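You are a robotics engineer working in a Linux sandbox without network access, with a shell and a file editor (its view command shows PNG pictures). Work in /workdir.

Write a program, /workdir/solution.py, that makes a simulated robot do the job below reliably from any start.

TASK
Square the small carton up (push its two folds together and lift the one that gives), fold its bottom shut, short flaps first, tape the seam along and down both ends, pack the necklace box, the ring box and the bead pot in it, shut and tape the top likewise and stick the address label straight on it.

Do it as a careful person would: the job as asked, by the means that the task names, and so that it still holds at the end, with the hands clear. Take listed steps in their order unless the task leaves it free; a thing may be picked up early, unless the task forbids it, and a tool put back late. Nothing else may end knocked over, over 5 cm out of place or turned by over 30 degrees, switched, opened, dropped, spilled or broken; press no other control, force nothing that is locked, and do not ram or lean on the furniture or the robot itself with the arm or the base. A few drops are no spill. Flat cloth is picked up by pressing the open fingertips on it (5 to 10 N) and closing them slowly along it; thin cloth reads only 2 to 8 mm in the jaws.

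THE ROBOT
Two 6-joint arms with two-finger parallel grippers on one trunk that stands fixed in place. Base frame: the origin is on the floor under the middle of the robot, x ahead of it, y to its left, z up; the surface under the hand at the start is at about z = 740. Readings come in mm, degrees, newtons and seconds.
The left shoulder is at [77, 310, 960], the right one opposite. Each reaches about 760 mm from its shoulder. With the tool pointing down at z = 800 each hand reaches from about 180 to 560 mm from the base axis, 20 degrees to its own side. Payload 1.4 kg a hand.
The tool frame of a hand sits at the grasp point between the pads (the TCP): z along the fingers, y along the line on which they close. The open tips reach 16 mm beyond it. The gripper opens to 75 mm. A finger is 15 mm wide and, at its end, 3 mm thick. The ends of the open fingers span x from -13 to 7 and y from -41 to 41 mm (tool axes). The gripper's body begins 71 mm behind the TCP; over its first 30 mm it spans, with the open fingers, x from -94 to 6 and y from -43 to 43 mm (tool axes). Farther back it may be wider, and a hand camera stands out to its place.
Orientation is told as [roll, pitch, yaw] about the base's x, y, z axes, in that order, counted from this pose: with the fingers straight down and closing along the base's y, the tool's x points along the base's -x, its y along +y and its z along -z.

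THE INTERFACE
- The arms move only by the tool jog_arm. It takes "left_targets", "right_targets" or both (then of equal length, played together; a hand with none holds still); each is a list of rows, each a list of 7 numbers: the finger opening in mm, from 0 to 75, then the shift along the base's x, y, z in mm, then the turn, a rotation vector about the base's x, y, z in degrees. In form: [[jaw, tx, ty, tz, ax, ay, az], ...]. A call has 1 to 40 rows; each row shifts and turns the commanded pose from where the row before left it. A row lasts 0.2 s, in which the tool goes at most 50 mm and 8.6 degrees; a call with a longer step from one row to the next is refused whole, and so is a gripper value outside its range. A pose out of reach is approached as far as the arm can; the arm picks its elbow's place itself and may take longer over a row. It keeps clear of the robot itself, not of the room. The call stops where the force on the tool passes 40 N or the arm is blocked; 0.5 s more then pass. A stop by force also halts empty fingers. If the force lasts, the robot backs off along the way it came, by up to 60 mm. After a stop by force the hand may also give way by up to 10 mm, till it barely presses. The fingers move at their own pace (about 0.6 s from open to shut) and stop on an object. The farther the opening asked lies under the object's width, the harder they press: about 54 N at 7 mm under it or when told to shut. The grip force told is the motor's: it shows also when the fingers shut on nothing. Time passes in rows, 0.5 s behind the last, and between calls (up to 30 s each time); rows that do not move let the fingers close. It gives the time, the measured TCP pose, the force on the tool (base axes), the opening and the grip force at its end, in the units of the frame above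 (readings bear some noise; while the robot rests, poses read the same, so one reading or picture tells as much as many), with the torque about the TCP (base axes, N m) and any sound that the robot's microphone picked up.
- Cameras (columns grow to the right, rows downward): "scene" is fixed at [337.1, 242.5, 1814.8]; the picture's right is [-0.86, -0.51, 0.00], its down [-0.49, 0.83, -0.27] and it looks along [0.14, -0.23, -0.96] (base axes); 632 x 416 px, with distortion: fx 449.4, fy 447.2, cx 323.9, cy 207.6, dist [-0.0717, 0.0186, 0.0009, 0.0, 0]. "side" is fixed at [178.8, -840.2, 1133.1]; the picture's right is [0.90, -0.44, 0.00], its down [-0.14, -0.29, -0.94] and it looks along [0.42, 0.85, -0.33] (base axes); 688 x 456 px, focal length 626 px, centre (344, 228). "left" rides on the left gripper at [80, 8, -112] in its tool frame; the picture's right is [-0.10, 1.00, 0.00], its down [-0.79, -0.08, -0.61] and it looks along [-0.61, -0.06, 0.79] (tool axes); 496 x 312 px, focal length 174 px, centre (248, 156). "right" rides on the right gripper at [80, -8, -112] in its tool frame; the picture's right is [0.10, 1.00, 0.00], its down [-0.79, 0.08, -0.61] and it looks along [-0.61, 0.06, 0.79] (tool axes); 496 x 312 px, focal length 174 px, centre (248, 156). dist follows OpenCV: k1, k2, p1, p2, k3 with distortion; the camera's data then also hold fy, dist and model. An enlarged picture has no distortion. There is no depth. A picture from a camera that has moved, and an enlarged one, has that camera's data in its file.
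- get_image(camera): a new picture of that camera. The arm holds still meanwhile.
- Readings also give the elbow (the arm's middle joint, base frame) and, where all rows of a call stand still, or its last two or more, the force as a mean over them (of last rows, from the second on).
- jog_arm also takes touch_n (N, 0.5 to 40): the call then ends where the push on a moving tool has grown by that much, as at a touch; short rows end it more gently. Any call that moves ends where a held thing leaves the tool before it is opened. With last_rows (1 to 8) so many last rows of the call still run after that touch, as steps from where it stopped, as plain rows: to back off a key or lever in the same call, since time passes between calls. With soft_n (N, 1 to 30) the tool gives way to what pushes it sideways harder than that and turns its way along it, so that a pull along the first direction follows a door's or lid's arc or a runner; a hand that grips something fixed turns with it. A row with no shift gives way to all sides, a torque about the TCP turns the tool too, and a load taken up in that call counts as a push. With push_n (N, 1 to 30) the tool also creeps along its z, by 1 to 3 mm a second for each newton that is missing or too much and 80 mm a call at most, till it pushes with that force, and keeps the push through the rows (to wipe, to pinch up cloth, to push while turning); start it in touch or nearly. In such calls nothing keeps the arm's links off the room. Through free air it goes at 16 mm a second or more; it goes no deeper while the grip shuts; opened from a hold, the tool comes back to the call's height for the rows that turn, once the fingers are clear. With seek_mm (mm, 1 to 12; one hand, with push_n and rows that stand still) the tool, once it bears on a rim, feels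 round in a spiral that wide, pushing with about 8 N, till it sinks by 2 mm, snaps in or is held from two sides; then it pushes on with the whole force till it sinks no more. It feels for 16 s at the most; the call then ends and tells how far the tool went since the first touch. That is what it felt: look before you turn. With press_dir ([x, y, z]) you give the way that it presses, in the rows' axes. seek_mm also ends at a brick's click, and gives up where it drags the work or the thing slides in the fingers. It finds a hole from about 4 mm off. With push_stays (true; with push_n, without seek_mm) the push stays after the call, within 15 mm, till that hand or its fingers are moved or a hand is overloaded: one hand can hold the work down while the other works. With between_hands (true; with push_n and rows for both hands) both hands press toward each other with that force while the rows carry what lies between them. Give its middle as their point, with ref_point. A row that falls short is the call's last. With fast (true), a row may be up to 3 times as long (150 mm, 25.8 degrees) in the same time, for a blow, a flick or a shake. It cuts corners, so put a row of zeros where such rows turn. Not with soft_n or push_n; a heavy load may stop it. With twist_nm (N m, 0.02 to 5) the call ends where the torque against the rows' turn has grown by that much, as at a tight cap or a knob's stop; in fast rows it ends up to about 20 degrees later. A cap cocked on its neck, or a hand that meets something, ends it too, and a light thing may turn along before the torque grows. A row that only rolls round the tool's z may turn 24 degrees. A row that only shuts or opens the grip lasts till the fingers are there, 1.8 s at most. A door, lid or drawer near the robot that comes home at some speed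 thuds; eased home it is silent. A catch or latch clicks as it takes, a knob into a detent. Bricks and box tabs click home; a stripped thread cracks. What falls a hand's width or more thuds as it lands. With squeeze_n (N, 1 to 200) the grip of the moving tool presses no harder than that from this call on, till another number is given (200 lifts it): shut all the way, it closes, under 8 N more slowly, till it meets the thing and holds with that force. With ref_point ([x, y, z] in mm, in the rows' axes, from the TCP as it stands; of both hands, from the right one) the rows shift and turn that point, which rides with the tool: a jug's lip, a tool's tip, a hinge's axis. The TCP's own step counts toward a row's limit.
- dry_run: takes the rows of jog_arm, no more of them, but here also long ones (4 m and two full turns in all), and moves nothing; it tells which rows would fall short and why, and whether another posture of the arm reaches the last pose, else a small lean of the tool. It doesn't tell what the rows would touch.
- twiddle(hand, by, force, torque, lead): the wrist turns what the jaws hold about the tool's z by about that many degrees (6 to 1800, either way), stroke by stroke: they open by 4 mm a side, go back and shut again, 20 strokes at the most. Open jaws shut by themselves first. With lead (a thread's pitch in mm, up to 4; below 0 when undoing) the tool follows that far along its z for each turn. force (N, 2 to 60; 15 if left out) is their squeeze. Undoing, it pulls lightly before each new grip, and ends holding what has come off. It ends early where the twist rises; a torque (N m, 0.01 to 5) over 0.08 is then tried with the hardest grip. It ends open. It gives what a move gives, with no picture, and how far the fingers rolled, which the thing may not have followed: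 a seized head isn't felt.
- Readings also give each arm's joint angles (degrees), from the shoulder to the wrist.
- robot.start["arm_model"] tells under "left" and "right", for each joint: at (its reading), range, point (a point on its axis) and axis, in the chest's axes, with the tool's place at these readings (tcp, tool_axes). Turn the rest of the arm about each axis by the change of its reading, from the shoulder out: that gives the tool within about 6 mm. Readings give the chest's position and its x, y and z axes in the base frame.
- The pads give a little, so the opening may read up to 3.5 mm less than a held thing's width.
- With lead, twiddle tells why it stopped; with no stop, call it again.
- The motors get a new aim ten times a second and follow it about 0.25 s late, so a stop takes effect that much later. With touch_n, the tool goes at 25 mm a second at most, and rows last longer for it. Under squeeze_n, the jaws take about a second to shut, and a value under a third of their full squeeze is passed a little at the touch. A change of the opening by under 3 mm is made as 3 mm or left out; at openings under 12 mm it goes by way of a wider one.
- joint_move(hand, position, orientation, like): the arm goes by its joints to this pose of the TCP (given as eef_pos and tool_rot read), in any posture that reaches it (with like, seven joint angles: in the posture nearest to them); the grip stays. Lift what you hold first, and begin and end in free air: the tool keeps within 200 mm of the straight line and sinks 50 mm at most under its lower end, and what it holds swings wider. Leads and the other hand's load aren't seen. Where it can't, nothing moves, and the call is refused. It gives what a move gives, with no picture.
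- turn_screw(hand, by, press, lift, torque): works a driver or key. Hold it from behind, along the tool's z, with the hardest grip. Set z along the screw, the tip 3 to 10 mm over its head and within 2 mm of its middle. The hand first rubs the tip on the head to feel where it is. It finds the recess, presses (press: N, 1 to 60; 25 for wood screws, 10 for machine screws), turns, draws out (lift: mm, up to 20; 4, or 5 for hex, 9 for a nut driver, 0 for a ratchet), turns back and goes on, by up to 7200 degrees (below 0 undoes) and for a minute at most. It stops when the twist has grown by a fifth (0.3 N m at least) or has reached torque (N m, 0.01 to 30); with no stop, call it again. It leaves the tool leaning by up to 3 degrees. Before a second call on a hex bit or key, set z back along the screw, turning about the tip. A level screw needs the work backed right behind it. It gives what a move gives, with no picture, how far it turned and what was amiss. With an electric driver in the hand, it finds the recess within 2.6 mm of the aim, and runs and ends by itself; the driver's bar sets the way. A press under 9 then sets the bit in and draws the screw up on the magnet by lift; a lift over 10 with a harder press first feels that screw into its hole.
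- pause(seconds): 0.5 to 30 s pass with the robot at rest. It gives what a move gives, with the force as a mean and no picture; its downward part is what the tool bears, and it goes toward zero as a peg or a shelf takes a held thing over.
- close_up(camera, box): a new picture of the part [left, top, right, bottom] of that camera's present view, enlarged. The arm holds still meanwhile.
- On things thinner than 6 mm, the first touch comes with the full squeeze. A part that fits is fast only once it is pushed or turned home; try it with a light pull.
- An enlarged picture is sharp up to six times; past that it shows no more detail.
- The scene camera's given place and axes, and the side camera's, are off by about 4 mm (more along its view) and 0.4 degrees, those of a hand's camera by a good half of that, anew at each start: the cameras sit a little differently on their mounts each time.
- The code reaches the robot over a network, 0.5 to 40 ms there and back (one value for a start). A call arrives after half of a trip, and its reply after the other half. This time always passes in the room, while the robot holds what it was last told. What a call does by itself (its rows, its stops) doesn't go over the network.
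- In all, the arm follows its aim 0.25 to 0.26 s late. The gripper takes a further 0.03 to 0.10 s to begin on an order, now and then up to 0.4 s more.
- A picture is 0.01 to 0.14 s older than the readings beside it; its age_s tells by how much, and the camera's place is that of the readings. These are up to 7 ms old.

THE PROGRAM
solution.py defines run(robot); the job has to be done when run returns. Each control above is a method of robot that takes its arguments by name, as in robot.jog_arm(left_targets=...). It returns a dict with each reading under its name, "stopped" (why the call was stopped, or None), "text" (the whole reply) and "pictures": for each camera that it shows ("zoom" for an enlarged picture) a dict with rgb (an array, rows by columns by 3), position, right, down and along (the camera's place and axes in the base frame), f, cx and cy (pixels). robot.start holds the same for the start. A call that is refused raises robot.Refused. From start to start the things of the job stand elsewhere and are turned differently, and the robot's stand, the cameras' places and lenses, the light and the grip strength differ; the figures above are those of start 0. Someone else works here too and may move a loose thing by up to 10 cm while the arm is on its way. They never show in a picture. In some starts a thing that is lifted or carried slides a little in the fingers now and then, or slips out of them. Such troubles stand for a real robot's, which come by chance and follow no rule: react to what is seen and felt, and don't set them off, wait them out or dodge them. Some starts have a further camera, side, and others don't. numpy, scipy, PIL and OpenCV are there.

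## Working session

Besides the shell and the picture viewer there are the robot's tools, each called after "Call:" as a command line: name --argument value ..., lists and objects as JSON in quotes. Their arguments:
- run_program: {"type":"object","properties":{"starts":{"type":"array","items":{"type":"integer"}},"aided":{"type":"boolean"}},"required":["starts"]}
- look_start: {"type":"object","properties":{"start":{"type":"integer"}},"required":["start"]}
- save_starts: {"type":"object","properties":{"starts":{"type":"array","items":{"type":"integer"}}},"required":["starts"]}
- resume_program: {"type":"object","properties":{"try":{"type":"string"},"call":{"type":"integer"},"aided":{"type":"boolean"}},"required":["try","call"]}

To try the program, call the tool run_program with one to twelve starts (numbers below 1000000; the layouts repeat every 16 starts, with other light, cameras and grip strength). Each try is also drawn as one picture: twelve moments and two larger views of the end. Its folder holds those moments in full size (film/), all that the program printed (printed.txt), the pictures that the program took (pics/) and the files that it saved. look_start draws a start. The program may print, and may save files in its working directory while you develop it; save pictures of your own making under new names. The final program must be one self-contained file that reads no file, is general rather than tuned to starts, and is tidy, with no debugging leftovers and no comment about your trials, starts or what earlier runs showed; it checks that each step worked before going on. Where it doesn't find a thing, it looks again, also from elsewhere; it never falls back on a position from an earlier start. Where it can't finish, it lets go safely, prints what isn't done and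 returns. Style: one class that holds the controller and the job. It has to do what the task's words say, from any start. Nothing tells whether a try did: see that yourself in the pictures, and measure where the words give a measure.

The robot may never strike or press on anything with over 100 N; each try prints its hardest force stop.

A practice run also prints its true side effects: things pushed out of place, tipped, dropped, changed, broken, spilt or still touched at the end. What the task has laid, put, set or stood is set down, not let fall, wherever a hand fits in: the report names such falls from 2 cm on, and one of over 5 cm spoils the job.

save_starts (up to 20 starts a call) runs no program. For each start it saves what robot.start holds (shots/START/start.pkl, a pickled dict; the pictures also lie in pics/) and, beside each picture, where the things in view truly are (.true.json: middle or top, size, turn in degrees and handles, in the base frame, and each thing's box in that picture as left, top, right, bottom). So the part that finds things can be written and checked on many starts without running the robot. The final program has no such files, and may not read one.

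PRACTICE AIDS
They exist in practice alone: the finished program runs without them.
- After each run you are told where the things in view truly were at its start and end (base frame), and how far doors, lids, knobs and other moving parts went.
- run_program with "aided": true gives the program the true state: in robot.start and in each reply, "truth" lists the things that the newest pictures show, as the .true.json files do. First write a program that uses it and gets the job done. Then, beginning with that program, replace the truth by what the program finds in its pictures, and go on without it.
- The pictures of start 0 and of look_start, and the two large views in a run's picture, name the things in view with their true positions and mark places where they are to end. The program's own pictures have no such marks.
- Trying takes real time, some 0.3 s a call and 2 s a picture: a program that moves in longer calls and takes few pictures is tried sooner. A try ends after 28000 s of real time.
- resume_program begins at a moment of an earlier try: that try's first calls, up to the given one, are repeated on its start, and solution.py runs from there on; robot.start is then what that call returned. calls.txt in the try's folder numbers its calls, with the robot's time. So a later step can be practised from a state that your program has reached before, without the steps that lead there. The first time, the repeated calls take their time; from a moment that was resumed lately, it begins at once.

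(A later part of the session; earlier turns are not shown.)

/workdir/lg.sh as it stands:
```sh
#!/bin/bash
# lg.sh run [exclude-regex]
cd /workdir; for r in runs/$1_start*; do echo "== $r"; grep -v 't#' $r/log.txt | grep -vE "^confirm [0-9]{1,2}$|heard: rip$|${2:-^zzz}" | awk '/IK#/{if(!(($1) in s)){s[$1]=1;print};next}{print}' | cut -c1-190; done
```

Call:
run_program --starts '[30,32,33,35,36,40,43,47]' --aided true

```text
start 30: the program ran to its end; ended at 1453 s after 585 calls; force stops 0; side effects: none; picture: runs/103_start30/film.png
truly, at the start (base frame, mm): small carton middle [424.0, -192.0, 742.0], turned -79.0 degrees; necklace box middle [420.0, 10.0, 753.0], turned -94.0 degrees; small carton inside top [380.0, -200.0, 813.0], turned -79.0 degrees; ring box middle [277.0, -38.0, 758.0], turned -146.0 degrees; bead pot middle [398.0, 134.0, 767.0], turned 72.0 degrees; address label middle [538.0, 30.0, 815.0], turned -90.0 degrees; small carton front bottom flap middle [339.0, -208.0, 742.0], turned to 0.0 degrees (shut 90.0, open 0.0); small carton left bottom flap middle [337.0, -178.0, 748.0], turned to 0.0 degrees (shut 90.0, open 0.0); small carton back bottom flap middle [365.0, -345.0, 751.0], turned to 0.0 degrees (shut 90.0, open 0.0); small carton right bottom flap middle [375.0, -374.0, 744.0], turned to -0.0 degrees (shut 90.0, open 0.0); small carton left wall middle [418.0, -162.0, 748.0], turned to 2.0 degrees (shut 90.0, open 0.0); small carton back wall middle [450.0, -329.0, 751.0], turned to 178.0 degrees (shut 90.0, open 0.0); small carton right wall middle [456.0, -359.0, 744.0], turned to 2.0 degrees (shut 90.0, open 0.0); small carton left top flap middle [499.0, -147.0, 748.0], turned to 0.0 degrees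 (shut 90.0, open 0.0); small carton front top flap middle [509.0, -176.0, 742.0], turned to 0.0 degrees (shut 90.0, open 0.0); small carton back top flap middle [535.0, -313.0, 751.0], turned to 0.0 degrees (shut 90.0, open 0.0)
truly, at the end (base frame, mm): small carton middle [539.0, -131.0, 792.0], turned -54.0 degrees; necklace box middle [498.0, -141.0, 760.0], turned -52.0 degrees; small carton inside top [481.0, -174.0, 748.0], turned -54.0 degrees; ring box middle [488.0, -220.0, 765.0], turned -143.0 degrees; bead pot middle [451.0, -181.0, 773.0], turned -126.0 degrees; address label middle [538.0, 30.0, 815.0], turned -90.0 degrees; red tape gun middle [435.0, -713.0, 769.0], turned -103.0 degrees; small carton back top flap middle [444.0, -202.0, 868.0], turned to 46.5 degrees (shut 90.0, open 0.0); small carton back wall middle [424.0, -217.0, 792.0], turned to 90.8 degrees (shut 90.0, open 0.0); small carton right top flap middle [520.0, -228.0, 841.0], turned to 87.1 degrees (shut 90.0, open 0.0)
truly, parts that move: small carton front bottom flap turns from 90 (shut) to 0 (open) degrees: 0 at the start, -1.4 to 90.3 on the way, 90 at the end; small carton left bottom flap turns from 90 (shut) to 0 (open) degrees: 0 at the start, 0 to 136 on the way, 89.7 at the end; small carton back bottom flap turns from 90 (shut) to 0 (open) degrees: 0 at the start, -19.8 to 90.3 on the way, 90 at the end; small carton right bottom flap turns from 90 (shut) to 0 (open) degrees: -0 at the start, -0 to 127.9 on the way, 89.7 at the end; small carton left wall turns from 90 (shut) to 0 (open) degrees: 2 at the start, 2 to 135 on the way, 89.2 at the end; small carton back wall turns from 90 (shut) to 0 (open) degrees: 178 at the start, 45 to 178 on the way, 90.8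 at the end; small carton right wall turns from 90 (shut) to 0 (open) degrees: 2 at the start, 2 to 135 on the way, 89.2 at the end; small carton left top flap turns from 90 (shut) to 0 (open) degrees: 0 at the start, -2.2 to 132.9 on the way, 87.1 at the end
trouble: an arm was stopped (stopped in row 27 (left hand): the arm was blocked (hand on something outside); the commanded pose is now the measured one)
trouble: an arm was stopped (out of reach)
trouble: the carton has been moved
trouble: the flap wasn't caught
trouble: the flap wasn't caught
trouble: the flap wasn't caught
Not done: fold the top's near flap, and all that follows it.

start 32: the program ran to its end; ended at 1023 s after 420 calls; force stops 0; side effects: none; picture: runs/103_start32/film.png
truly, at the start (base frame, mm): small carton middle [552.0, -164.0, 742.0], turned -96.0 degrees; necklace box middle [378.0, 56.0, 753.0], turned 81.0 degrees; small carton inside top [508.0, -159.0, 813.0], turned -96.0 degrees; ring box middle [292.0, 49.0, 758.0], turned 53.0 degrees; bead pot middle [315.0, 266.0, 767.0], turned 86.0 degrees; address label middle [554.0, 98.0, 815.0], turned -69.0 degrees; small carton front bottom flap middle [466.0, -155.0, 742.0], turned to 0.0 degrees (shut 90.0, open 0.0); small carton back bottom flap middle [451.0, -294.0, 751.0], turned to 0.0 degrees (shut 90.0, open 0.0); label feeder middle [589.0, 111.0, 777.0], turned -69.0 degrees; small carton left bottom flap middle [473.0, -125.0, 748.0], turned to 0.0 degrees (shut 90.0, open 0.0); small carton right bottom flap middle [452.0, -324.0, 744.0], turned to -0.0 degrees (shut 90.0, open 0.0); small carton back wall middle [537.0, -303.0, 751.0], turned to 178.0 degrees (shut 90.0, open 0.0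); small carton left wall middle [555.0, -134.0, 748.0], turned to 2.0 degrees (shut 90.0, open 0.0); small carton left top flap middle [637.0, -143.0, 748.0], turned to 0.0 degrees (shut 90.0, open 0.0); red tape gun middle [449.0, -513.0, 769.0], turned 5.0 degrees; small carton front top flap middle [638.0, -174.0, 742.0], turned to 0.0 degrees (shut 90.0, open 0.0)
truly, at the end (base frame, mm): small carton middle [397.0, -155.0, 861.0], turned -37.0 degrees; necklace box middle [394.0, 182.0, 753.0], turned 81.0 degrees; small carton inside top [440.0, -98.0, 906.0], turned -37.0 degrees; ring box middle [299.0, 104.0, 758.0], turned 8.0 degrees; bead pot middle [315.0, 266.0, 767.0], turned 86.0 degrees; address label middle [554.0, 98.0, 815.0], turned -69.0 degrees; red tape gun middle [456.0, -502.0, 769.0], turned 36.0 degrees
truly, parts that move: small carton front bottom flap turns from 90 (shut) to 0 (open) degrees: 0 at the start, 0 to 90.3 on the way, 90.3 at the end; small carton back bottom flap turns from 90 (shut) to 0 (open) degrees: 0 at the start, -19.9 to 90.3 on the way, 90.3 at the end; small carton left bottom flap turns from 90 (shut) to 0 (open) degrees: 0 at the start, 0 to 136.3 on the way, 90 at the end; small carton right bottom flap turns from 90 (shut) to 0 (open) degrees: -0 at the start, -0 to 129 on the way, 90 at the end; small carton back wall turns from 90 (shut) to 0 (open) degrees: 178 at the start, 45 to 178 on the way, 90.4 at the end; small carton left wall turns from 90 (shut) to 0 (open) degrees: 2 at the start, 2 to 135 on the way, 89.6 at the end; small carton left top flap turns from 90 (shut) to 0 (open) degrees: 0 at the start, 0 to 2.8 on the way, 1.2 at the end; small carton front top flap turns from 90 (shut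) to 0 (open) degrees: 0 at the start, -1 to 1.6 on the way, 0.5 at the end
trouble: the tape doesn't cover the seam and both ends
trouble: the tape doesn't cover the seam and both ends
trouble: the tape doesn't cover the seam and both ends
trouble: the tape doesn't cover the seam and both ends
Not done: tape the bottom, and all that follows it.

start 33: the program ran to its end; ended at 752 s after 302 calls; force stops 0; side effects: none; picture: runs/103_start33/film.png
truly, at the start (base frame, mm): small carton middle [483.0, -184.0, 742.0], turned -76.0 degrees; necklace box middle [617.0, 108.0, 753.0], turned 135.0 degrees; small carton inside top [440.0, -195.0, 813.0], turned -76.0 degrees; ring box middle [410.0, -26.0, 758.0], turned -113.0 degrees; bead pot middle [414.0, 57.0, 767.0], turned -9.0 degrees; address label middle [680.0, -91.0, 815.0], turned -58.0 degrees; small carton left bottom flap middle [396.0, -175.0, 748.0], turned to 0.0 degrees (shut 90.0, open 0.0); small carton front bottom flap middle [399.0, -205.0, 742.0], turned to 0.0 degrees (shut 90.0, open 0.0); small carton back bottom flap middle [434.0, -341.0, 751.0], turned to 0.0 degrees (shut 90.0, open 0.0); small carton left wall middle [476.0, -155.0, 748.0], turned to 2.0 degrees (shut 90.0, open 0.0); small carton right bottom flap middle [445.0, -369.0, 744.0], turned to -0.0 degrees (shut 90.0, open 0.0); small carton back wall middle [517.0, -319.0, 751.0], turned to 178.0 degrees (shut 90.0, open 0.0); small carton left top flap middle [556.0, -134.0, 748.0], turned to 0.0 degrees (shut 90.0, open 0.0); small carton front top flap middle [567.0, -163.0, 742.0], turned to 0.0 degrees (shut 90.0, open 0.0); small carton back top flap middle [601.0, -298.0, 751.0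], turned to 0.0 degrees (shut 90.0, open 0.0)
truly, at the end (base frame, mm): small carton middle [407.0, -165.0, 861.0], turned -37.0 degrees; necklace box middle [617.0, 108.0, 753.0], turned 135.0 degrees; small carton inside top [451.0, -108.0, 906.0], turned -37.0 degrees; ring box middle [487.0, 133.0, 758.0], turned -115.0 degrees; bead pot middle [385.0, 132.0, 767.0], turned -4.0 degrees; address label middle [680.0, -91.0, 815.0], turned -58.0 degrees; small carton front bottom flap middle [421.0, -147.0, 939.0], turned to 40.7 degrees (shut 90.0, open 0.0)
truly, parts that move: small carton left bottom flap turns from 90 (shut) to 0 (open) degrees: 0 at the start, 0 to 135.6 on the way, 86.8 at the end; small carton front bottom flap turns from 90 (shut) to 0 (open) degrees: 0 at the start, -1.5 to 83.1 on the way, 40.7 at the end; small carton back bottom flap turns from 90 (shut) to 0 (open) degrees: 0 at the start, -19.5 to 83.4 on the way, 32.5 at the end; small carton left wall turns from 90 (shut) to 0 (open) degrees: 2 at the start, 2 to 135 on the way, 89 at the end; small carton right bottom flap turns from 90 (shut) to 0 (open) degrees: -0 at the start, -0 to 122.3 on the way, 85.9 at the end; small carton back wall turns from 90 (shut) to 0 (open) degrees: 178 at the start, 45 to 178 on the way, 91 at the end; small carton left top flap turns from 90 (shut) to 0 (open) degrees: 0 at the start, 0 to 0 on the way, 0 at the end; small carton front top flap turns from 90 (shut) to 0 (open) degrees: 0 at the start, 0 to 1.9 on the way, 0.4 at the end
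trouble: an arm was stopped (stopped in row 6 (left hand): the held thing left the tool; the commanded pose is now the measured one)
trouble: an arm was stopped (stopped in row 36 (right hand): the held thing left the tool; the commanded pose is now the measured one)
trouble: the tape gun can't be gripped
trouble: the tape gun can't be gripped
trouble: the tape gun can't be gripped
Not done: tape the bottom, and all that follows it.

start 35: the program ran to its end; ended at 1283 s after 517 calls; force stops 0; side effects: none; picture: runs/103_start35/film.png
truly, at the start (base frame, mm): small carton middle [449.0, -176.0, 742.0], turned 13.0 degrees; necklace box middle [453.0, 86.0, 753.0], turned -86.0 degrees; small carton inside top [459.0, -220.0, 813.0], turned 13.0 degrees; ring box middle [375.0, 43.0, 758.0], turned -52.0 degrees; bead pot middle [376.0, 126.0, 767.0], turned 144.0 degrees; address label middle [629.0, 96.0, 815.0], turned -112.0 degrees; small carton left top flap middle [401.0, -103.0, 748.0], turned to 0.0 degrees (shut 90.0, open 0.0); small carton left wall middle [420.0, -183.0, 748.0], turned to 2.0 degrees (shut 90.0, open 0.0); small carton front top flap middle [429.0, -92.0, 742.0], turned to 0.0 degrees (shut 90.0, open 0.0); small carton left bottom flap middle [438.0, -263.0, 748.0], turned to 0.0 degrees (shut 90.0, open 0.0); small carton front bottom flap middle [468.0, -260.0, 742.0], turned to 0.0 degrees (shut 90.0, open 0.0); small carton back top flap middle [566.0, -61.0, 751.0], turned to 0.0 degrees (shut 90.0, open 0.0); label feeder middle [664.0, 82.0, 777.0], turned -112.0 degrees; small carton back wall middle [585.0, -145.0, 751.0], turned to 178.0 degrees (shut 90.0, open 0.0); small carton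 back bottom flap middle [605.0, -229.0, 751.0], turned to 0.0 degrees (shut 90.0, open 0.0); small carton right bottom flap middle [633.0, -218.0, 744.0], turned to -0.0 degrees (shut 90.0, open 0.0)
truly, at the end (base frame, mm): small carton middle [555.0, -164.0, 792.0], turned -63.0 degrees; necklace box middle [513.0, -166.0, 760.0], turned 118.0 degrees; small carton inside top [491.0, -197.0, 748.0], turned -63.0 degrees; ring box middle [487.0, -242.0, 765.0], turned -64.0 degrees; bead pot middle [462.0, -192.0, 773.0], turned 143.0 degrees; address label middle [629.0, 96.0, 815.0], turned -112.0 degrees; red tape gun middle [496.0, -492.0, 769.0], turned 35.0 degrees; small carton back top flap middle [426.0, -231.0, 879.0], turned to -1.5 degrees (shut 90.0, open 0.0); small carton back wall middle [427.0, -230.0, 792.0], turned to 90.6 degrees (shut 90.0, open 0.0); small carton right top flap middle [521.0, -259.0, 852.0], turned to 69.5 degrees (shut 90.0, open 0.0)
truly, parts that move: small carton left top flap turns from 90 (shut) to 0 (open) degrees: 0 at the start, -1.3 to 7.6 on the way, 1.3 at the end; small carton left wall turns from 90 (shut) to 0 (open) degrees: 2 at the start, 2 to 135 on the way, 89.4 at the end; small carton front top flap turns from 90 (shut) to 0 (open) degrees: 0 at the start, -22.1 to 1.7 on the way, -5.7 at the end; small carton left bottom flap turns from 90 (shut) to 0 (open) degrees: 0 at the start, 0 to 136 on the way, 89.8 at the end; small carton front bottom flap turns from 90 (shut) to 0 (open) degrees: 0 at the start, -1.1 to 90.3 on the way, 90.1 at the end; small carton back top flap turns from 90 (shut) to 0 (open) degrees: 0 at the start, -2 to 2.7 on the way, -1.5 at the end; small carton back wall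 turns from 90 (shut) to 0 (open) degrees: 178 at the start, 45 to 178 on the way, 90.6 at the end; small carton back bottom flap turns from 90 (shut) to 0 (open) degrees: 0 at the start, -21.1 to 90.3 on the way, 90.1 at the end
trouble: the flap wasn't caught
trouble: the flap wasn't caught
trouble: the flap wasn't caught
trouble: the flap wasn't caught
Not done: fold the top's far flap, and all that follows it.

start 36: the program ran to its end; ended at 1148 s after 551 calls; force stops 0; side effects: none; picture: runs/103_start36/film.png
truly, at the start (base frame, mm): small carton middle [475.0, -249.0, 742.0], turned 0.0 degrees; necklace box middle [431.0, 43.0, 753.0], turned 179.0 degrees; small carton inside top [475.0, -293.0, 813.0], turned 0.0 degrees; ring box middle [463.0, -61.0, 758.0], turned 178.0 degrees; bead pot middle [521.0, 140.0, 767.0], turned 166.0 degrees; address label middle [617.0, 81.0, 815.0], turned -78.0 degrees; small carton left wall middle [445.0, -249.0, 748.0], turned to 2.0 degrees (shut 90.0, open 0.0); small carton left bottom flap middle [444.0, -331.0, 748.0], turned to 0.0 degrees (shut 90.0, open 0.0); small carton left top flap middle [445.0, -166.0, 748.0], turned to 0.0 degrees (shut 90.0, open 0.0); small carton front bottom flap middle [475.0, -335.0, 742.0], turned to 0.0 degrees (shut 90.0, open 0.0); small carton front top flap middle [475.0, -162.0, 742.0], turned to 0.0 degrees (shut 90.0, open 0.0); small carton back wall middle [615.0, -249.0, 751.0], turned to 178.0 degrees (shut 90.0, open 0.0); red tape gun middle [499.0, -513.0, 769.0], turned 5.0 degrees; small carton back bottom flap middle [614.0, -335.0, 751.0], turned to 0.0 degrees (shut 90.0, open 0.0); small carton back top flap middle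 [615.0, -163.0, 751.0], turned to 0.0 degrees (shut 90.0, open 0.0); small carton right bottom flap middle [645.0, -331.0, 744.0], turned to -0.0 degrees (shut 90.0, open 0.0)
truly, at the end (base frame, mm): small carton middle [550.0, -143.0, 792.0], turned -55.0 degrees; necklace box middle [504.0, -155.0, 760.0], turned 125.0 degrees; small carton inside top [491.0, -184.0, 748.0], turned -55.0 degrees; ring box middle [440.0, 96.0, 765.0], turned 174.0 degrees; bead pot middle [521.0, 140.0, 767.0], turned 166.0 degrees; address label middle [617.0, 81.0, 815.0], turned -78.0 degrees; red tape gun middle [491.0, -490.0, 769.0], turned 35.0 degrees; small carton back top flap middle [434.0, -227.0, 879.0], turned to 1.2 degrees (shut 90.0, open 0.0); small carton back wall middle [434.0, -227.0, 792.0], turned to 91.0 degrees (shut 90.0, open 0.0); small carton right top flap middle [550.0, -267.0, 875.0], turned to 1.3 degrees (shut 90.0, open 0.0)
truly, parts that move: small carton left wall turns from 90 (shut) to 0 (open) degrees: 2 at the start, 2 to 135 on the way, 89 at the end; small carton left bottom flap turns from 90 (shut) to 0 (open) degrees: 0 at the start, 0 to 136.6 on the way, 89.9 at the end; small carton left top flap turns from 90 (shut) to 0 (open) degrees: 0 at the start, -0.9 to 0.4 on the way, -0.9 at the end; small carton front bottom flap turns from 90 (shut) to 0 (open) degrees: 0 at the start, -1.3 to 90.3 on the way, 90.3 at the end; small carton front top flap turns from 90 (shut) to 0 (open) degrees: 0 at the start, -22.4 to 1.6 on the way, -5.8 at the end; small carton back wall turns from 90 (shut) to 0 (open) degrees: 178 at the start, 45 to 178 on the way, 91 at the end; small carton back bottom flap turns from 90 (shut) to 0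 (open) degrees: 0 at the start, -25.1 to 90.3 on the way, 90.3 at the end; small carton back top flap turns from 90 (shut) to 0 (open) degrees: 0 at the start, 0 to 1.3 on the way, 1.2 at the end
trouble: the ring box can't be gripped
trouble: the ring box can't be gripped
trouble: the ring box can't be gripped
trouble: the ring box can't be gripped
Not done: pack the ring box, and all that follows it.

start 40: the program ran to its end; ended at 165 s after 66 calls; force stops 0; side effects: none; picture: runs/103_start40/film.png
truly, at the start (base frame, mm): necklace box middle [443.0, 192.0, 753.0], turned -17.0 degrees; small carton inside top [430.0, -180.0, 813.0], turned -90.0 degrees; ring box middle [603.0, -40.0, 758.0], turned 40.0 degrees; bead pot middle [419.0, 3.0, 767.0], turned -1.0 degrees; address label middle [588.0, 80.0, 815.0], turned -90.0 degrees; small carton back bottom flap middle [389.0, -320.0, 751.0], turned to 0.0 degrees (shut 90.0, open 0.0); small carton front bottom flap middle [389.0, -180.0, 742.0], turned to 0.0 degrees (shut 90.0, open 0.0); small carton right bottom flap middle [392.0, -350.0, 744.0], turned to -0.0 degrees (shut 90.0, open 0.0); small carton left bottom flap middle [393.0, -150.0, 748.0], turned to 0.0 degrees (shut 90.0, open 0.0); small carton back wall middle [475.0, -320.0, 751.0], turned to 178.0 degrees (shut 90.0, open 0.0); small carton right wall middle [475.0, -350.0, 744.0], turned to 2.0 degrees (shut 90.0, open 0.0); small carton left wall middle [475.0, -150.0, 748.0], turned to 2.0 degrees (shut 90.0, open 0.0); small carton back top flap middle [561.0, -320.0, 751.0], turned to 0.0 degrees (shut 90.0, open 0.0); small carton front top flap middle [561.0, -180.0, 742.0], turned to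 0.0 degrees (shut 90.0, open 0.0); small carton left top flap middle [557.0, -150.0, 748.0], turned to 0.0 degrees (shut 90.0, open 0.0); red tape gun middle [498.0, -563.0, 769.0], turned 5.0 degrees
truly, at the end (base frame, mm): small carton middle [475.0, -180.0, 742.0], turned -90.0 degrees; necklace box middle [443.0, 192.0, 753.0], turned -17.0 degrees; small carton inside top [430.0, -180.0, 813.0], turned -90.0 degrees; ring box middle [603.0, -40.0, 758.0], turned 40.0 degrees; bead pot middle [334.0, 120.0, 767.0], turned -2.0 degrees; address label middle [588.0, 80.0, 815.0], turned -90.0 degrees; small carton right bottom flap middle [392.0, -350.0, 744.0], turned to -0.0 degrees (shut 90.0, open 0.0); small carton back bottom flap middle [389.0, -320.0, 751.0], turned to 0.0 degrees (shut 90.0, open 0.0); red tape gun middle [498.0, -563.0, 769.0], turned 5.0 degrees; small carton right wall middle [475.0, -350.0, 744.0], turned to 2.0 degrees (shut 90.0, open 0.0); small carton back wall middle [475.0, -320.0, 751.0], turned to 178.0 degrees (shut 90.0, open 0.0)
truly, parts that move: small carton back bottom flap turns from 90 (shut) to 0 (open) degrees: 0 at the start, 0 to 0 on the way, 0 at the end; small carton front bottom flap turns from 90 (shut) to 0 (open) degrees: 0 at the start, 0 to 0 on the way, 0 at the end; small carton right bottom flap turns from 90 (shut) to 0 (open) degrees: -0 at the start, -0 to -0 on the way, -0 at the end; small carton left bottom flap turns from 90 (shut) to 0 (open) degrees: 0 at the start, 0 to 0 on the way, 0 at the end; small carton back wall turns from 90 (shut) to 0 (open) degrees: 178 at the start, 178 to 178 on the way, 178 at the end; small carton right wall turns from 90 (shut) to 0 (open) degrees: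 2 at the start, 2 to 2 on the way, 2 at the end; small carton left wall turns from 90 (shut) to 0 (open) degrees: 2 at the start, 2 to 2 on the way, 2 at the end; small carton back top flap turns from 90 (shut) to 0 (open) degrees: 0 at the start, 0 to 0 on the way, 0 at the end
trouble: there is no way to move the ring box
trouble: there is no way to move the ring box
trouble: there is no way to move the ring box
trouble: there is no way to move the ring box
Not done: square the carton up, and all that follows it.

start 43: the program ran to its end; ended at 1498 s after 640 calls; force stops 0; side effects: none; picture: runs/103_start43/film.png
truly, at the start (base frame, mm): necklace box middle [412.0, 84.0, 753.0], turned 177.0 degrees; small carton inside top [379.0, -292.0, 813.0], turned -63.0 degrees; ring box middle [364.0, -50.0, 758.0], turned 149.0 degrees; bead pot middle [404.0, 209.0, 767.0], turned 14.0 degrees; address label middle [556.0, 36.0, 815.0], turned -127.0 degrees; small carton left bottom flap middle [332.0, -282.0, 748.0], turned to 0.0 degrees (shut 90.0, open 0.0); small carton left wall middle [405.0, -245.0, 748.0], turned to 2.0 degrees (shut 90.0, open 0.0); small carton front bottom flap middle [342.0, -310.0, 742.0], turned to 0.0 degrees (shut 90.0, open 0.0); small carton left top flap middle [479.0, -208.0, 748.0], turned to 0.0 degrees (shut 90.0, open 0.0); small carton front top flap middle [496.0, -233.0, 742.0], turned to 0.0 degrees (shut 90.0, open 0.0); small carton back bottom flap middle [405.0, -435.0, 751.0], turned to 0.0 degrees (shut 90.0, open 0.0); small carton back wall middle [482.0, -396.0, 751.0], turned to 178.0 degrees (shut 90.0, open 0.0); small carton right bottom flap middle [422.0, -460.0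, 744.0], turned to -0.0 degrees (shut 90.0, open 0.0); small carton back top flap middle [559.0, -358.0, 751.0], turned to 0.0 degrees (shut 90.0, open 0.0); label feeder middle [587.0, 13.0, 777.0], turned -127.0 degrees
truly, at the end (base frame, mm): small carton middle [488.0, -42.0, 792.0], turned -37.0 degrees; necklace box middle [451.0, -59.0, 760.0], turned -35.0 degrees; small carton inside top [445.0, -99.0, 748.0], turned -37.0 degrees; ring box middle [461.0, -142.0, 772.0], turned 144.0 degrees; bead pot middle [417.0, -110.0, 773.0], turned 31.0 degrees; address label middle [464.0, -71.0, 845.0], turned -126.0 degrees; red tape gun middle [502.0, -566.0, 769.0], turned 5.0 degrees
truly, parts that move: small carton left bottom flap turns from 90 (shut) to 0 (open) degrees: 0 at the start, 0 to 136.1 on the way, 89.7 at the end; small carton left wall turns from 90 (shut) to 0 (open) degrees: 2 at the start, 2 to 135 on the way, 89.8 at the end; small carton front bottom flap turns from 90 (shut) to 0 (open) degrees: 0 at the start, -0.7 to 90.3 on the way, 90 at the end; small carton left top flap turns from 90 (shut) to 0 (open) degrees: 0 at the start, -1.7 to 133.7 on the way, 90 at the end; small carton front top flap turns from 90 (shut) to 0 (open) degrees: 0 at the start, -20.2 to 90.3 on the way, 90.3 at the end; small carton back bottom flap turns from 90 (shut) to 0 (open) degrees: 0 at the start, -27.4 to 90.3 on the way, 90 at the end; small carton back wall turns from 90 (shut) to 0 (open) degrees: 178 at the start, 45 to 178 on the way, 90.2 at the end; small carton right bottom flap turns from 90 (shut) to 0 (open) degrees: -0 at the start, -0.4 to 123.9 on the way, 89.7 at the end
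trouble: an arm was stopped (stopped in row 5 (right hand): the held thing left the tool; the commanded pose is now the measured one)
trouble: the tape doesn't cover the seam and both ends
The carton is packed, taped and labelled.

start 47: the program ran to its end; ended at 1042 s after 431 calls; force stops 0; side effects: none; picture: runs/103_start47/film.png
truly, at the start (base frame, mm): small carton middle [413.0, -93.0, 742.0], turned -92.0 degrees; necklace box middle [471.0, 102.0, 753.0], turned -90.0 degrees; small carton inside top [369.0, -91.0, 813.0], turned -92.0 degrees; ring box middle [585.0, 39.0, 758.0], turned 108.0 degrees; bead pot middle [316.0, 65.0, 767.0], turned 53.0 degrees; address label middle [586.0, 186.0, 815.0], turned -79.0 degrees; small carton left bottom flap middle [332.0, -60.0, 748.0], turned to 0.0 degrees (shut 90.0, open 0.0); small carton front bottom flap middle [327.0, -90.0, 742.0], turned to 0.0 degrees (shut 90.0, open 0.0); small carton back bottom flap middle [322.0, -229.0, 751.0], turned to 0.0 degrees (shut 90.0, open 0.0); small carton right bottom flap middle [325.0, -260.0, 744.0], turned to -0.0 degrees (shut 90.0, open 0.0); small carton left wall middle [414.0, -62.0, 748.0], turned to 2.0 degrees (shut 90.0, open 0.0); small carton back wall middle [409.0, -232.0, 751.0], turned to 178.0 degrees (shut 90.0, open 0.0); small carton right wall middle [408.0, -263.0, 744.0], turned to 2.0 degrees (shut 90.0, open 0.0); small carton left top flap middle [497.0, -65.0, 748.0], turned to 0.0 degrees (shut 90.0, open 0.0); small carton front top flap middle [500.0, -96.0, 742.0], turned to 0.0 degrees (shut 90.0, open 0.0); small carton back top flap middle [495.0, -235.0, 751.0], turned to 0.0 degrees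 (shut 90.0, open 0.0)
truly, at the end (base frame, mm): small carton middle [400.0, -162.0, 861.0], turned -37.0 degrees; necklace box middle [462.0, 180.0, 753.0], turned -90.0 degrees; small carton inside top [443.0, -105.0, 906.0], turned -37.0 degrees; ring box middle [366.0, 122.0, 758.0], turned 108.0 degrees; bead pot middle [315.0, 65.0, 767.0], turned 53.0 degrees; address label middle [586.0, 186.0, 815.0], turned -79.0 degrees; red tape gun middle [493.0, -444.0, 769.0], turned 36.0 degrees; small carton front bottom flap middle [421.0, -134.0, 912.0], turned to 90.3 degrees (shut 90.0, open 0.0)
truly, parts that move: small carton left bottom flap turns from 90 (shut) to 0 (open) degrees: 0 at the start, 0 to 137.7 on the way, 90 at the end; small carton front bottom flap turns from 90 (shut) to 0 (open) degrees: 0 at the start, 0 to 90.3 on the way, 90.3 at the end; small carton back bottom flap turns from 90 (shut) to 0 (open) degrees: 0 at the start, -21.5 to 90.3 on the way, 90.3 at the end; small carton right bottom flap turns from 90 (shut) to 0 (open) degrees: -0 at the start, -0 to 127.7 on the way, 90 at the end; small carton left wall turns from 90 (shut) to 0 (open) degrees: 2 at the start, 2 to 135 on the way, 89.9 at the end; small carton back wall turns from 90 (shut) to 0 (open) degrees: 178 at the start, 45 to 178 on the way, 90.1 at the end; small carton right wall turns from 90 (shut) to 0 (open) degrees: 2 at the start, 2 to 135 on the way, 89.9 at the end; small carton left top flap turns from 90 (shut) to 0 (open) degrees: 0 at the start, 0 to 0 on the way, -0 at the end
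trouble: the tape doesn't cover the seam and both ends
trouble: the tape doesn't cover the seam and both ends
trouble: the tape doesn't cover the seam and both ends
trouble: the tape doesn't cover the seam and both ends
Not done: tape the bottom, and all that follows it.
```

```bash
cd /workdir && ./lg.sh 103 '^STEP|other|^   m#|^flat|^span|^dragged|^inside' | cut -c1-175
```

```text
== runs/103_start30
   !#218 heard: rip, rip
   !#232 heard: snap
tape [30 25 25 24 23 21 19 19 19 19 20 20 19 20 22 21 25 25 26 28 29 32 32 33 33]
tape [86 82 82 80 81 81 81 79 80]
tape [32 33 31 30 31 32 32 30 31]
   !#467 stopped in row 27 (left hand): the arm was blocked (hand on something outside); the commanded pose is now the measured one
TROUBLE #467 an arm was stopped (stopped in row 27 (left hand): the arm was blocked (hand on something outside); the commanded pose is now the measured one) ['tape:1497', 'tap
moved tape gun [ 438.8 -615.8   13.7] 0.09
   !#485 right hand out of reach, approached as far as the arm can: row 4 (row 4: joint 6 at its end (1 is at the shoulder); short by 12.0 mm and 3.0 degrees)
TROUBLE #485 an arm was stopped (out of reach) ['tape:1496', 'take_gun:1430', 'lift_gun:1400', 'go:492', 'move:1766', 'move:489', 'play:515']
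moved tape gun [ 446.9 -637.8    9.8] 0.08
   IK#508 right [ 392.1 -712.4  839.7] [-58.6  53.5  63.3  56.1  75.2 118.7] -0.7
   IK#512 right [ 360.6 -645.5  884.8] [ -40.7   25.9   99.3   39.    96.2 -119.5] -1.5
   IK#514 right [ 413.3 -633.9  795. ] [ -37.5   38.8  102.2   23.9   97.4 -153.8] -35.8
   IK#515 right [ 413.3 -633.9  760. ] [ -37.5   43.7  103.3   17.9   97.4 -153.8] -35.8
   IK#516 right [ 413.3 -633.9  760. ] [ -37.5   43.7  103.3   17.9   97.4 -153.8] -35.8
confirm 6602
TROUBLE #520 the carton has been moved ['tape:1497', 'tape_seam:1458', 'approach:613', 'confirm:773']
moved tape gun [ 431.8 -721.6 -103.1] 0.13
TROUBLE #557 the flap wasn't caught ['fold_long:1237']
TROUBLE #568 the flap wasn't caught ['fold_long:1237']
TROUBLE #579 the flap wasn't caught ['fold_long:1237']
END cpu 204.77
== runs/103_start32
moved ring box [311.3  98.1 -81.7] 0.13
   !#215 heard: rip, rip
   !#226 heard: snap
tape [18 17 16 14 15 14 15 13 13 14 13 12 12 10 11 10 10  9  8  7  6  5  5  4  7]
tape [111  85  84  86  85  83  87  89  89]
tape [35 33 35 32 30 31 31 32 28]
TROUBLE #245 the tape doesn't cover the seam and both ends ['tape:1515']
moved tape gun [ 455.3 -501.1   31.3] 0.26
   !#272 heard: snap, rip, rip
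   !#274 heard: rip, rip
   !#283 heard: rip, snap
tape [17 16 14 14 14 14 14 13 13 12 12 12 12 11 11 10  9  7  6  7  5  5  4  3  6]
tape [97 87 83 86 85 80 87 80 84]
tape [38 32 33 31 29 28 30 31 27]
TROUBLE #302 the tape doesn't cover the seam and both ends ['tape:1515']
moved tape gun [ 458.7 -501.9   32.5] 0.26
   !#329 heard: rip, rip
   !#340 heard: rip, snap
tape [17 16 14 12 14 14 13 13 14 13 13 12 11 10 10 10  8  8  7  6  5  4  3  3  7]
tape [101  82  78  80  74  76  72  74  77]
tape [37 35 34 31 30 31 32 31 30]
TROUBLE #359 the tape doesn't cover the seam and both ends ['tape:1515']
moved tape gun [ 459.8 -504.8   34.2] 0.27
   !#386 heard: rip, rip
   !#388 heard: rip, rip
   !#390 heard: rip, rip
   !#397 heard: rip, snap
tape [18 15 14 14 15 14 13 12 12 13 12 12 11  9 10  8  7  7  6  4  4  3  3  2  3]
tape [104  88  86  91  88  89  94  86  84]
tape [30 29 31 29 26 27 30 27 26]
TROUBLE #416 the tape doesn't cover the seam and both ends ['tape:1515']
moved tape gun [ 462.8 -507.7   36.2] 0.27
END cpu 115.12
== runs/103_start33
   !#49 stopped in row 6 (left hand): the held thing left the tool; the commanded pose is now the measured one
TROUBLE #49 an arm was stopped (stopped in row 6 (left hand): the held thing left the tool; the commanded pose is now the measured one) ['square_up:1070', 'make_room:1055', 'c
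moved bead pot [395.5  85.1  -1.9] 0.15
   !#206 stopped in row 36 (right hand): the held thing left the tool; the commanded pose is now the measured one
TROUBLE #206 an arm was stopped (stopped in row 36 (right hand): the held thing left the tool; the commanded pose is now the measured one) ['tape:1497', 'tape_seam:1458', 'app
   IK#228 right [ 564.2 -318.3  837.1] [-11.1  75.6  20.9  84.4  77.2  63. ] -2.4
   IK#230 right [ 878.6 -297.5  840. ] [-5.2 83.6 13.3 87.9 76.7 62.9] -6.2
   IK#232 right [ 823.6 -305.6  840. ] [-6.5 83.  13.3 86.7 76.  69.6] -6.2
   IK#234 right [ 850.6 -305.2  840. ] [-6.3 83.2 13.3 86.4 75.9 69.8] -6.2
   IK#236 right [ 854.2 -305.8  795. ] [-6.2 86.4 13.3 83.6 76.1 68. ] -6.2
   IK#237 right [ 854.2 -305.8  760. ] [-6.2 88.9 13.3 81.1 76.1 68. ] -6.2
   IK#238 right [ 854.2 -305.8  760. ] [-6.2 88.9 13.3 81.1 76.1 68. ] -6.2
   IK#239 right [ 854.2 -305.8  760. ] [-6.2 88.9 13.3 81.1 76.1 68. ] -6.2
   IK#240 right [ 854.2 -305.8  840. ] [-6.2 83.3 13.3 86.8 76.1 68. ] -6.2
TROUBLE #240 the tape gun can't be gripped ['tape:1496', 'take_gun:1430', 'lift_gun:1404']
   IK#242 right [ 854.2 -305.8  840. ] [-6.2 83.3 13.3 86.8 76.1 68. ] -6.2
   IK#243 right [ 562.7 -312.4  834.7] [-10.4  75.9  20.9  84.4  77.3  61.8] -2.4
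moved tape gun [ 792.1 -267.6  101.9] 0.13
   IK#246 right [ 587.8 -354.6  830.7] [ -3.8  74.1  20.4  83.2  82.8 -95.2] -2.7
   IK#248 right [ 596.8 -305.3  801.3] [   1.4   80.9   13.3   86.2   83.  -110.2] -6.2
   IK#250 right [ 596.7 -296.7  816.7] [   2.1   76.7   18.4   89.    86.8 -140.1] -22.1
   IK#253 right [ 587.9 -354.3  830.7] [ -3.8  74.1  20.4  83.2  82.8 -95.3] -2.7
   IK#255 right [ 831.4 -302.3  840. ] [  1.3  80.8  13.3  84.5  82.1 -98.8] -6.2
   IK#257 right [ 821.9 -307.5  795. ] [  0.9  84.1  13.3  80.4  82.  -94.2] -6.2
   IK#258 right [ 821.9 -307.5  760. ] [  0.9  86.8  13.3  77.7  82.  -94.2] -6.2
   IK#259 right [ 821.9 -307.5  760. ] [  0.9  86.8  13.3  77.7  82.  -94.2] -6.2
   IK#260 right [ 821.9 -307.5  760. ] [  0.9  86.8  13.3  77.7  82.  -94.2] -6.2
   IK#261 right [ 821.9 -307.5  840. ] [  0.9  80.7  13.3  83.9  82.  -94.2] -6.2
   IK#262 right [ 821.9 -307.5  840. ] [  0.9  80.7  13.3  83.9  82.  -94.2] -6.2
   IK#264 right [ 812.1 -312.4  795. ] [  0.5  84.1  13.3  79.   82.1 -85.5] -6.2
   IK#265 right [ 812.1 -312.4  760. ] [  0.5  86.8  13.3  76.3  82.1 -85.5] -6.2
   IK#266 right [ 812.1 -312.4  760. ] [  0.5  86.8  13.3  76.3  82.1 -85.5] -6.2
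   IK#267 right [ 812.1 -312.4  760. ] [  0.5  86.8  13.3  76.3  82.1 -85.5] -6.2
   IK#268 right [ 812.1 -312.4  840. ] [  0.5  80.6  13.3  82.5  82.1 -85.5] -6.2
TROUBLE #268 the tape gun can't be gripped ['tape:1496', 'take_gun:1429', 'turn_gun:1416', 'lift_gun:1404']
   IK#270 right [ 812.1 -312.4  840. ] [  0.5  80.6  13.3  82.5  82.1 -85.5] -6.2
   IK#271 right [ 586.3 -356.7  834.2] [ -4.2  73.4  20.9  80.5  82.7 -78.9] -2.4
   IK#274 right [ 586.3 -356.7  834.2] [ -4.2  73.4  20.9  80.5  82.7 -78.9] -2.4
   IK#276 right [ 586.3 -356.7  834.2] [ -4.2  73.4  20.9  80.5  82.7 -78.9] -2.4
   IK#278 right [ 587.9 -354.3  830.7] [ -3.8  74.1  20.4  83.2  82.8 -95.2] -2.7
   IK#280 right [ 595.4 -309.7  802.1] [  0.9  80.7  13.3  84.6  82.1 -98.6] -6.2
   IK#282 right [ 811.3 -310.3  795. ] [  0.7  84.1  13.3  79.1  82.1 -85.8] -6.2
   IK#283 right [ 811.3 -310.3  760. ] [  0.7  86.8  13.3  76.3  82.1 -85.8] -6.2
   IK#284 right [ 811.3 -310.3  760. ] [  0.7  86.8  13.3  76.3  82.1 -85.8] -6.2
   IK#285 right [ 811.3 -310.3  760. ] [  0.7  86.8  13.3  76.3  82.1 -85.8] -6.2
   IK#286 right [ 811.3 -310.3  840. ] [  0.7  80.6  13.3  82.6  82.1 -85.8] -6.2
   IK#287 right [ 811.3 -310.3  840. ] [  0.7  80.6  13.3  82.6  82.1 -85.8] -6.2
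   IK#289 right [ 586.5 -355.4  834.3] [ -4.   73.4  20.9  80.5  82.7 -79.2] -2.4
   IK#291 right [ 587.8 -354.8  830.7] [ -3.8  74.1  20.4  83.2  82.8 -95.3] -2.7
   IK#293 right [ 821.5 -306.6  795. ] [  1.   84.1  13.3  80.6  82.  -95.1] -6.2
   IK#294 right [ 821.5 -306.6  760. ] [  1.   86.8  13.3  77.9  82.  -95.1] -6.2
   IK#295 right [ 821.5 -306.6  760. ] [  1.   86.8  13.3  77.9  82.  -95.1] -6.2
   IK#296 right [ 821.5 -306.6  760. ] [  1.   86.8  13.3  77.9  82.  -95.1] -6.2
   IK#297 right [ 821.5 -306.6  840. ] [  1.   80.7  13.3  84.   82.  -95.1] -6.2
TROUBLE #297 the tape gun can't be gripped ['tape:1496', 'take_gun:1429', 'turn_gun:1416', 'lift_gun:1404']
   IK#299 right [ 821.5 -306.6  840. ] [  1.   80.7  13.3  84.   82.  -95.1] -6.2
   IK#300 right [ 587.  -353.9  833.3] [ -3.8  73.5  20.9  81.9  82.7 -87.7] -2.4
moved tape gun [ 792.2 -267.6  101.8] 0.12
END cpu 154.25
== runs/103_start35
moved bead pot [352.   63.4 -12.2] 0.02
   !#267 heard: rip, rip
   !#270 heard: rip, rip
   !#281 heard: snap
tape [50 48 47 44 42 41 39 40 38 35 32 31 32 30 29 27 26 25 25 25 25 26 28 27 31]
tape [63 79 78 79 79 78 81 75 75]
tape [38 36 35 35 33 33 34 33 32]
TROUBLE #440 the flap wasn't caught ['fold_long:1237']
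TROUBLE #455 the flap wasn't caught ['fold_long:1237']
TROUBLE #470 the flap wasn't caught ['fold_long:1237']
TROUBLE #496 the flap wasn't caught ['fold_long:1237']
END cpu 190.41
== runs/103_start36
   !#218 heard: rip, rip
   !#220 heard: rip, rip
   !#232 heard: snap
tape [30 27 29 30 35 32 37 36 41 42 42 44 43 45 49 49 50 51 49 52 51 52 53 53 55]
tape [59 97 94 94 91 90 89 88 91]
tape [29 29 28 26 26 26 26 25 26]
   !#313 the right forearm leant on something, up to 4 N
   !#314 the right forearm leant on something, up to 9 N
   IK#348 right [409.2 102.3 848.3] [ 56.6  73.   21.5  82.9  98.2 -86.4] -2.1
   IK#350 right [419.6 112.4 828.8] [ 56.3  79.2  13.9  84.3  98.2 -86.6] -5.9
   IK#351 right [419.6 112.4 808.8] [ 56.3  81.4  13.9  82.2  98.2 -86.6] -5.9
   IK#352 right [426.7 118.9 807.5] [ 56.   81.6  13.9  81.9  98.2 -86.8] -5.9
   IK#353 right [431.9 124.4 808.3] [ 55.9  81.7  13.9  81.8  98.2 -87. ] -5.9
   IK#354 right [435.5 130.5 779.7] [ 55.9  84.8  13.9  78.7  98.2 -86.9] -5.9
   IK#355 right [435.5 130.5 779.7] [ 55.9  84.8  13.9  78.7  98.2 -86.9] -5.9
   IK#356 right [435.5 130.5 779.7] [ 55.9  84.8  13.9  78.7  98.2 -86.9] -5.9
   IK#357 right [435.5 130.5 849.7] [ 55.9  77.6  13.9  85.9  98.2 -86.9] -5.9
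   IK#358 right [419.6 112.4 848.8] [ 56.3  77.1  13.9  86.5  98.2 -86.6] -5.9
   IK#360 right [417.3 106.7 847.3] [ 56.   73.   21.8  81.7  97.9 -92.5] -2.0
TROUBLE #363 the ring box can't be gripped ['pack:1315', 'pick:906']
TROUBLE #424 the ring box can't be gripped ['pack:1315', 'pick:906']
TROUBLE #483 the ring box can't be gripped ['pack:1315', 'pick:906']
TROUBLE #546 the ring box can't be gripped ['pack:1315', 'pick:906']
END cpu 133.81
== runs/103_start40
TROUBLE #54 there is no way to move the ring box ['square_up:1070', 'make_room:1055', 'clear_away:966', 'shift:925', 'pick:882', '<lambda>:925', 'plan:921']
TROUBLE #57 there is no way to move the ring box ['square_up:1070', 'make_room:1055', 'clear_away:966', 'shift:925', 'pick:882', '<lambda>:925', 'plan:921']
TROUBLE #60 there is no way to move the ring box ['square_up:1070', 'make_room:1055', 'clear_away:966', 'shift:925', 'pick:882', '<lambda>:925', 'plan:921']
TROUBLE #63 there is no way to move the ring box ['square_up:1070', 'make_room:1055', 'clear_away:966', 'shift:925', 'pick:882', '<lambda>:925', 'plan:921']
END cpu 62.15
== runs/103_start43
   !#209 heard: snap, rip
   !#212 heard: rip, rip
   !#214 heard: rip, rip
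   !#223 heard: rip, snap
tape [31 28 27 24 25 24 23 22 23 22 22 23 21 21 21 21 19 20 19  0 -1  0 -1 18 18]
tape [ 13 103  71  73  70  72  74  75  72]
tape [40 40 42 41 39 42 41 41 33]
moved tape gun [ 507.8 -561.5   29.6] 0.11
   !#308 the right forearm leant on something, up to 4 N
   !#341 stopped in row 5 (right hand): the held thing left the tool; the commanded pose is now the measured one
TROUBLE #341 an arm was stopped (stopped in row 5 (right hand): the held thing left the tool; the commanded pose is now the measured one) ['pack:1324', 'travel:602', 'go:492',
   !#489 heard: snap, rip
   !#491 heard: rip, rip
   !#493 heard: rip, rip
   !#500 heard: rip, snap
tape [29 27 24 25 23 23 20 22 22 22 20 20 20 20 18 18 18 -1 -1 -3 -3 -1 -2  0 -1]
tape [ 13 100  70  71  69  64  64  64  65]
tape [49 47 43 43 46 45 44 42 45]
TROUBLE #519 the tape doesn't cover the seam and both ends ['tape:1515']
moved tape gun [ 508.6 -563.5   32.2] 0.12
   !#550 heard: rip, rip
   !#552 heard: rip, rip
   !#562 heard: snap
tape [29 26 24 25 24 24 23 22 22 20 21 20 20 20 19 18 20 20 18 17 19 18 16 19 19]
tape [ 7 94 62 65 66 62 61 62 61]
tape [46 45 46 46 45 40 40 42 42]
moved tape gun [ 519.3 -570.7   33.3] 0.11
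confirm 520
#593 fit [ 9.  36.7 59.5] -1.78 33 [883.0, 930.0] [-0.2 -0.2 -0. ] -1.99 0.02
#601 away [-0.  33.8 -1.5] 0.22 2 [844.0, 846.0]
label [-2.8 -0.8  1.1] 0.11
#622 end [-0.2 33.4 -1.5] 0.56 0 [844.0, 845.0]
END cpu 185.74
== runs/103_start47
confirm 117
   !#216 heard: rip, rip
   !#218 heard: rip, rip
   !#227 heard: snap
tape [-1 -5 -5 -6 -5 -5 -6 -5 -4 -4 -3 -2 -1 -1  0  1  2  3  4  4  5  6  7  9 12]
tape [97 66 68 70 70 66 65 67 61]
tape [40 38 41 36 34 35 35 33 31]
TROUBLE #246 the tape doesn't cover the seam and both ends ['tape:1515']
   !#273 heard: snap, rip, rip
   !#275 heard: rip, rip
   !#284 heard: snap
tape [ 1 -4 -4 -5 -5 -5 -4 -4 -4 -3 -2 -2 -1  0  1  2  3  3  4  6  6  7  9 11 12]
tape [94 75 85 77 78 77 69 79 68]
tape [39 38 39 36 37 35 35 33 31]
TROUBLE #303 the tape doesn't cover the seam and both ends ['tape:1515']
   !#340 heard: snap
tape [ 1 -4 -5 -4 -4 -4 -4 -3 -2 -2 -1 -1  0  0  2  3  4  4  6  7  7  9  9 11 14]
tape [107  83  82  85  81  79  82  80  74]
tape [40 38 38 38 34 35 34 34 34]
TROUBLE #358 the tape doesn't cover the seam and both ends ['tape:1515']
   !#386 heard: rip, rip
   !#388 heard: rip, rip
   !#397 heard: snap
tape [ 2 -3 -3 -4 -3 -3 -3 -3 -2 -2 -1  0  1  2  3  4  5  6  6  8  9  9 12 12 15]
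tape [101  78  79  76  78  74  77  76  74]
tape [39 41 39 36 36 37 35 34 34]
TROUBLE #416 the tape doesn't cover the seam and both ends ['tape:1515']
END cpu 129.95
```

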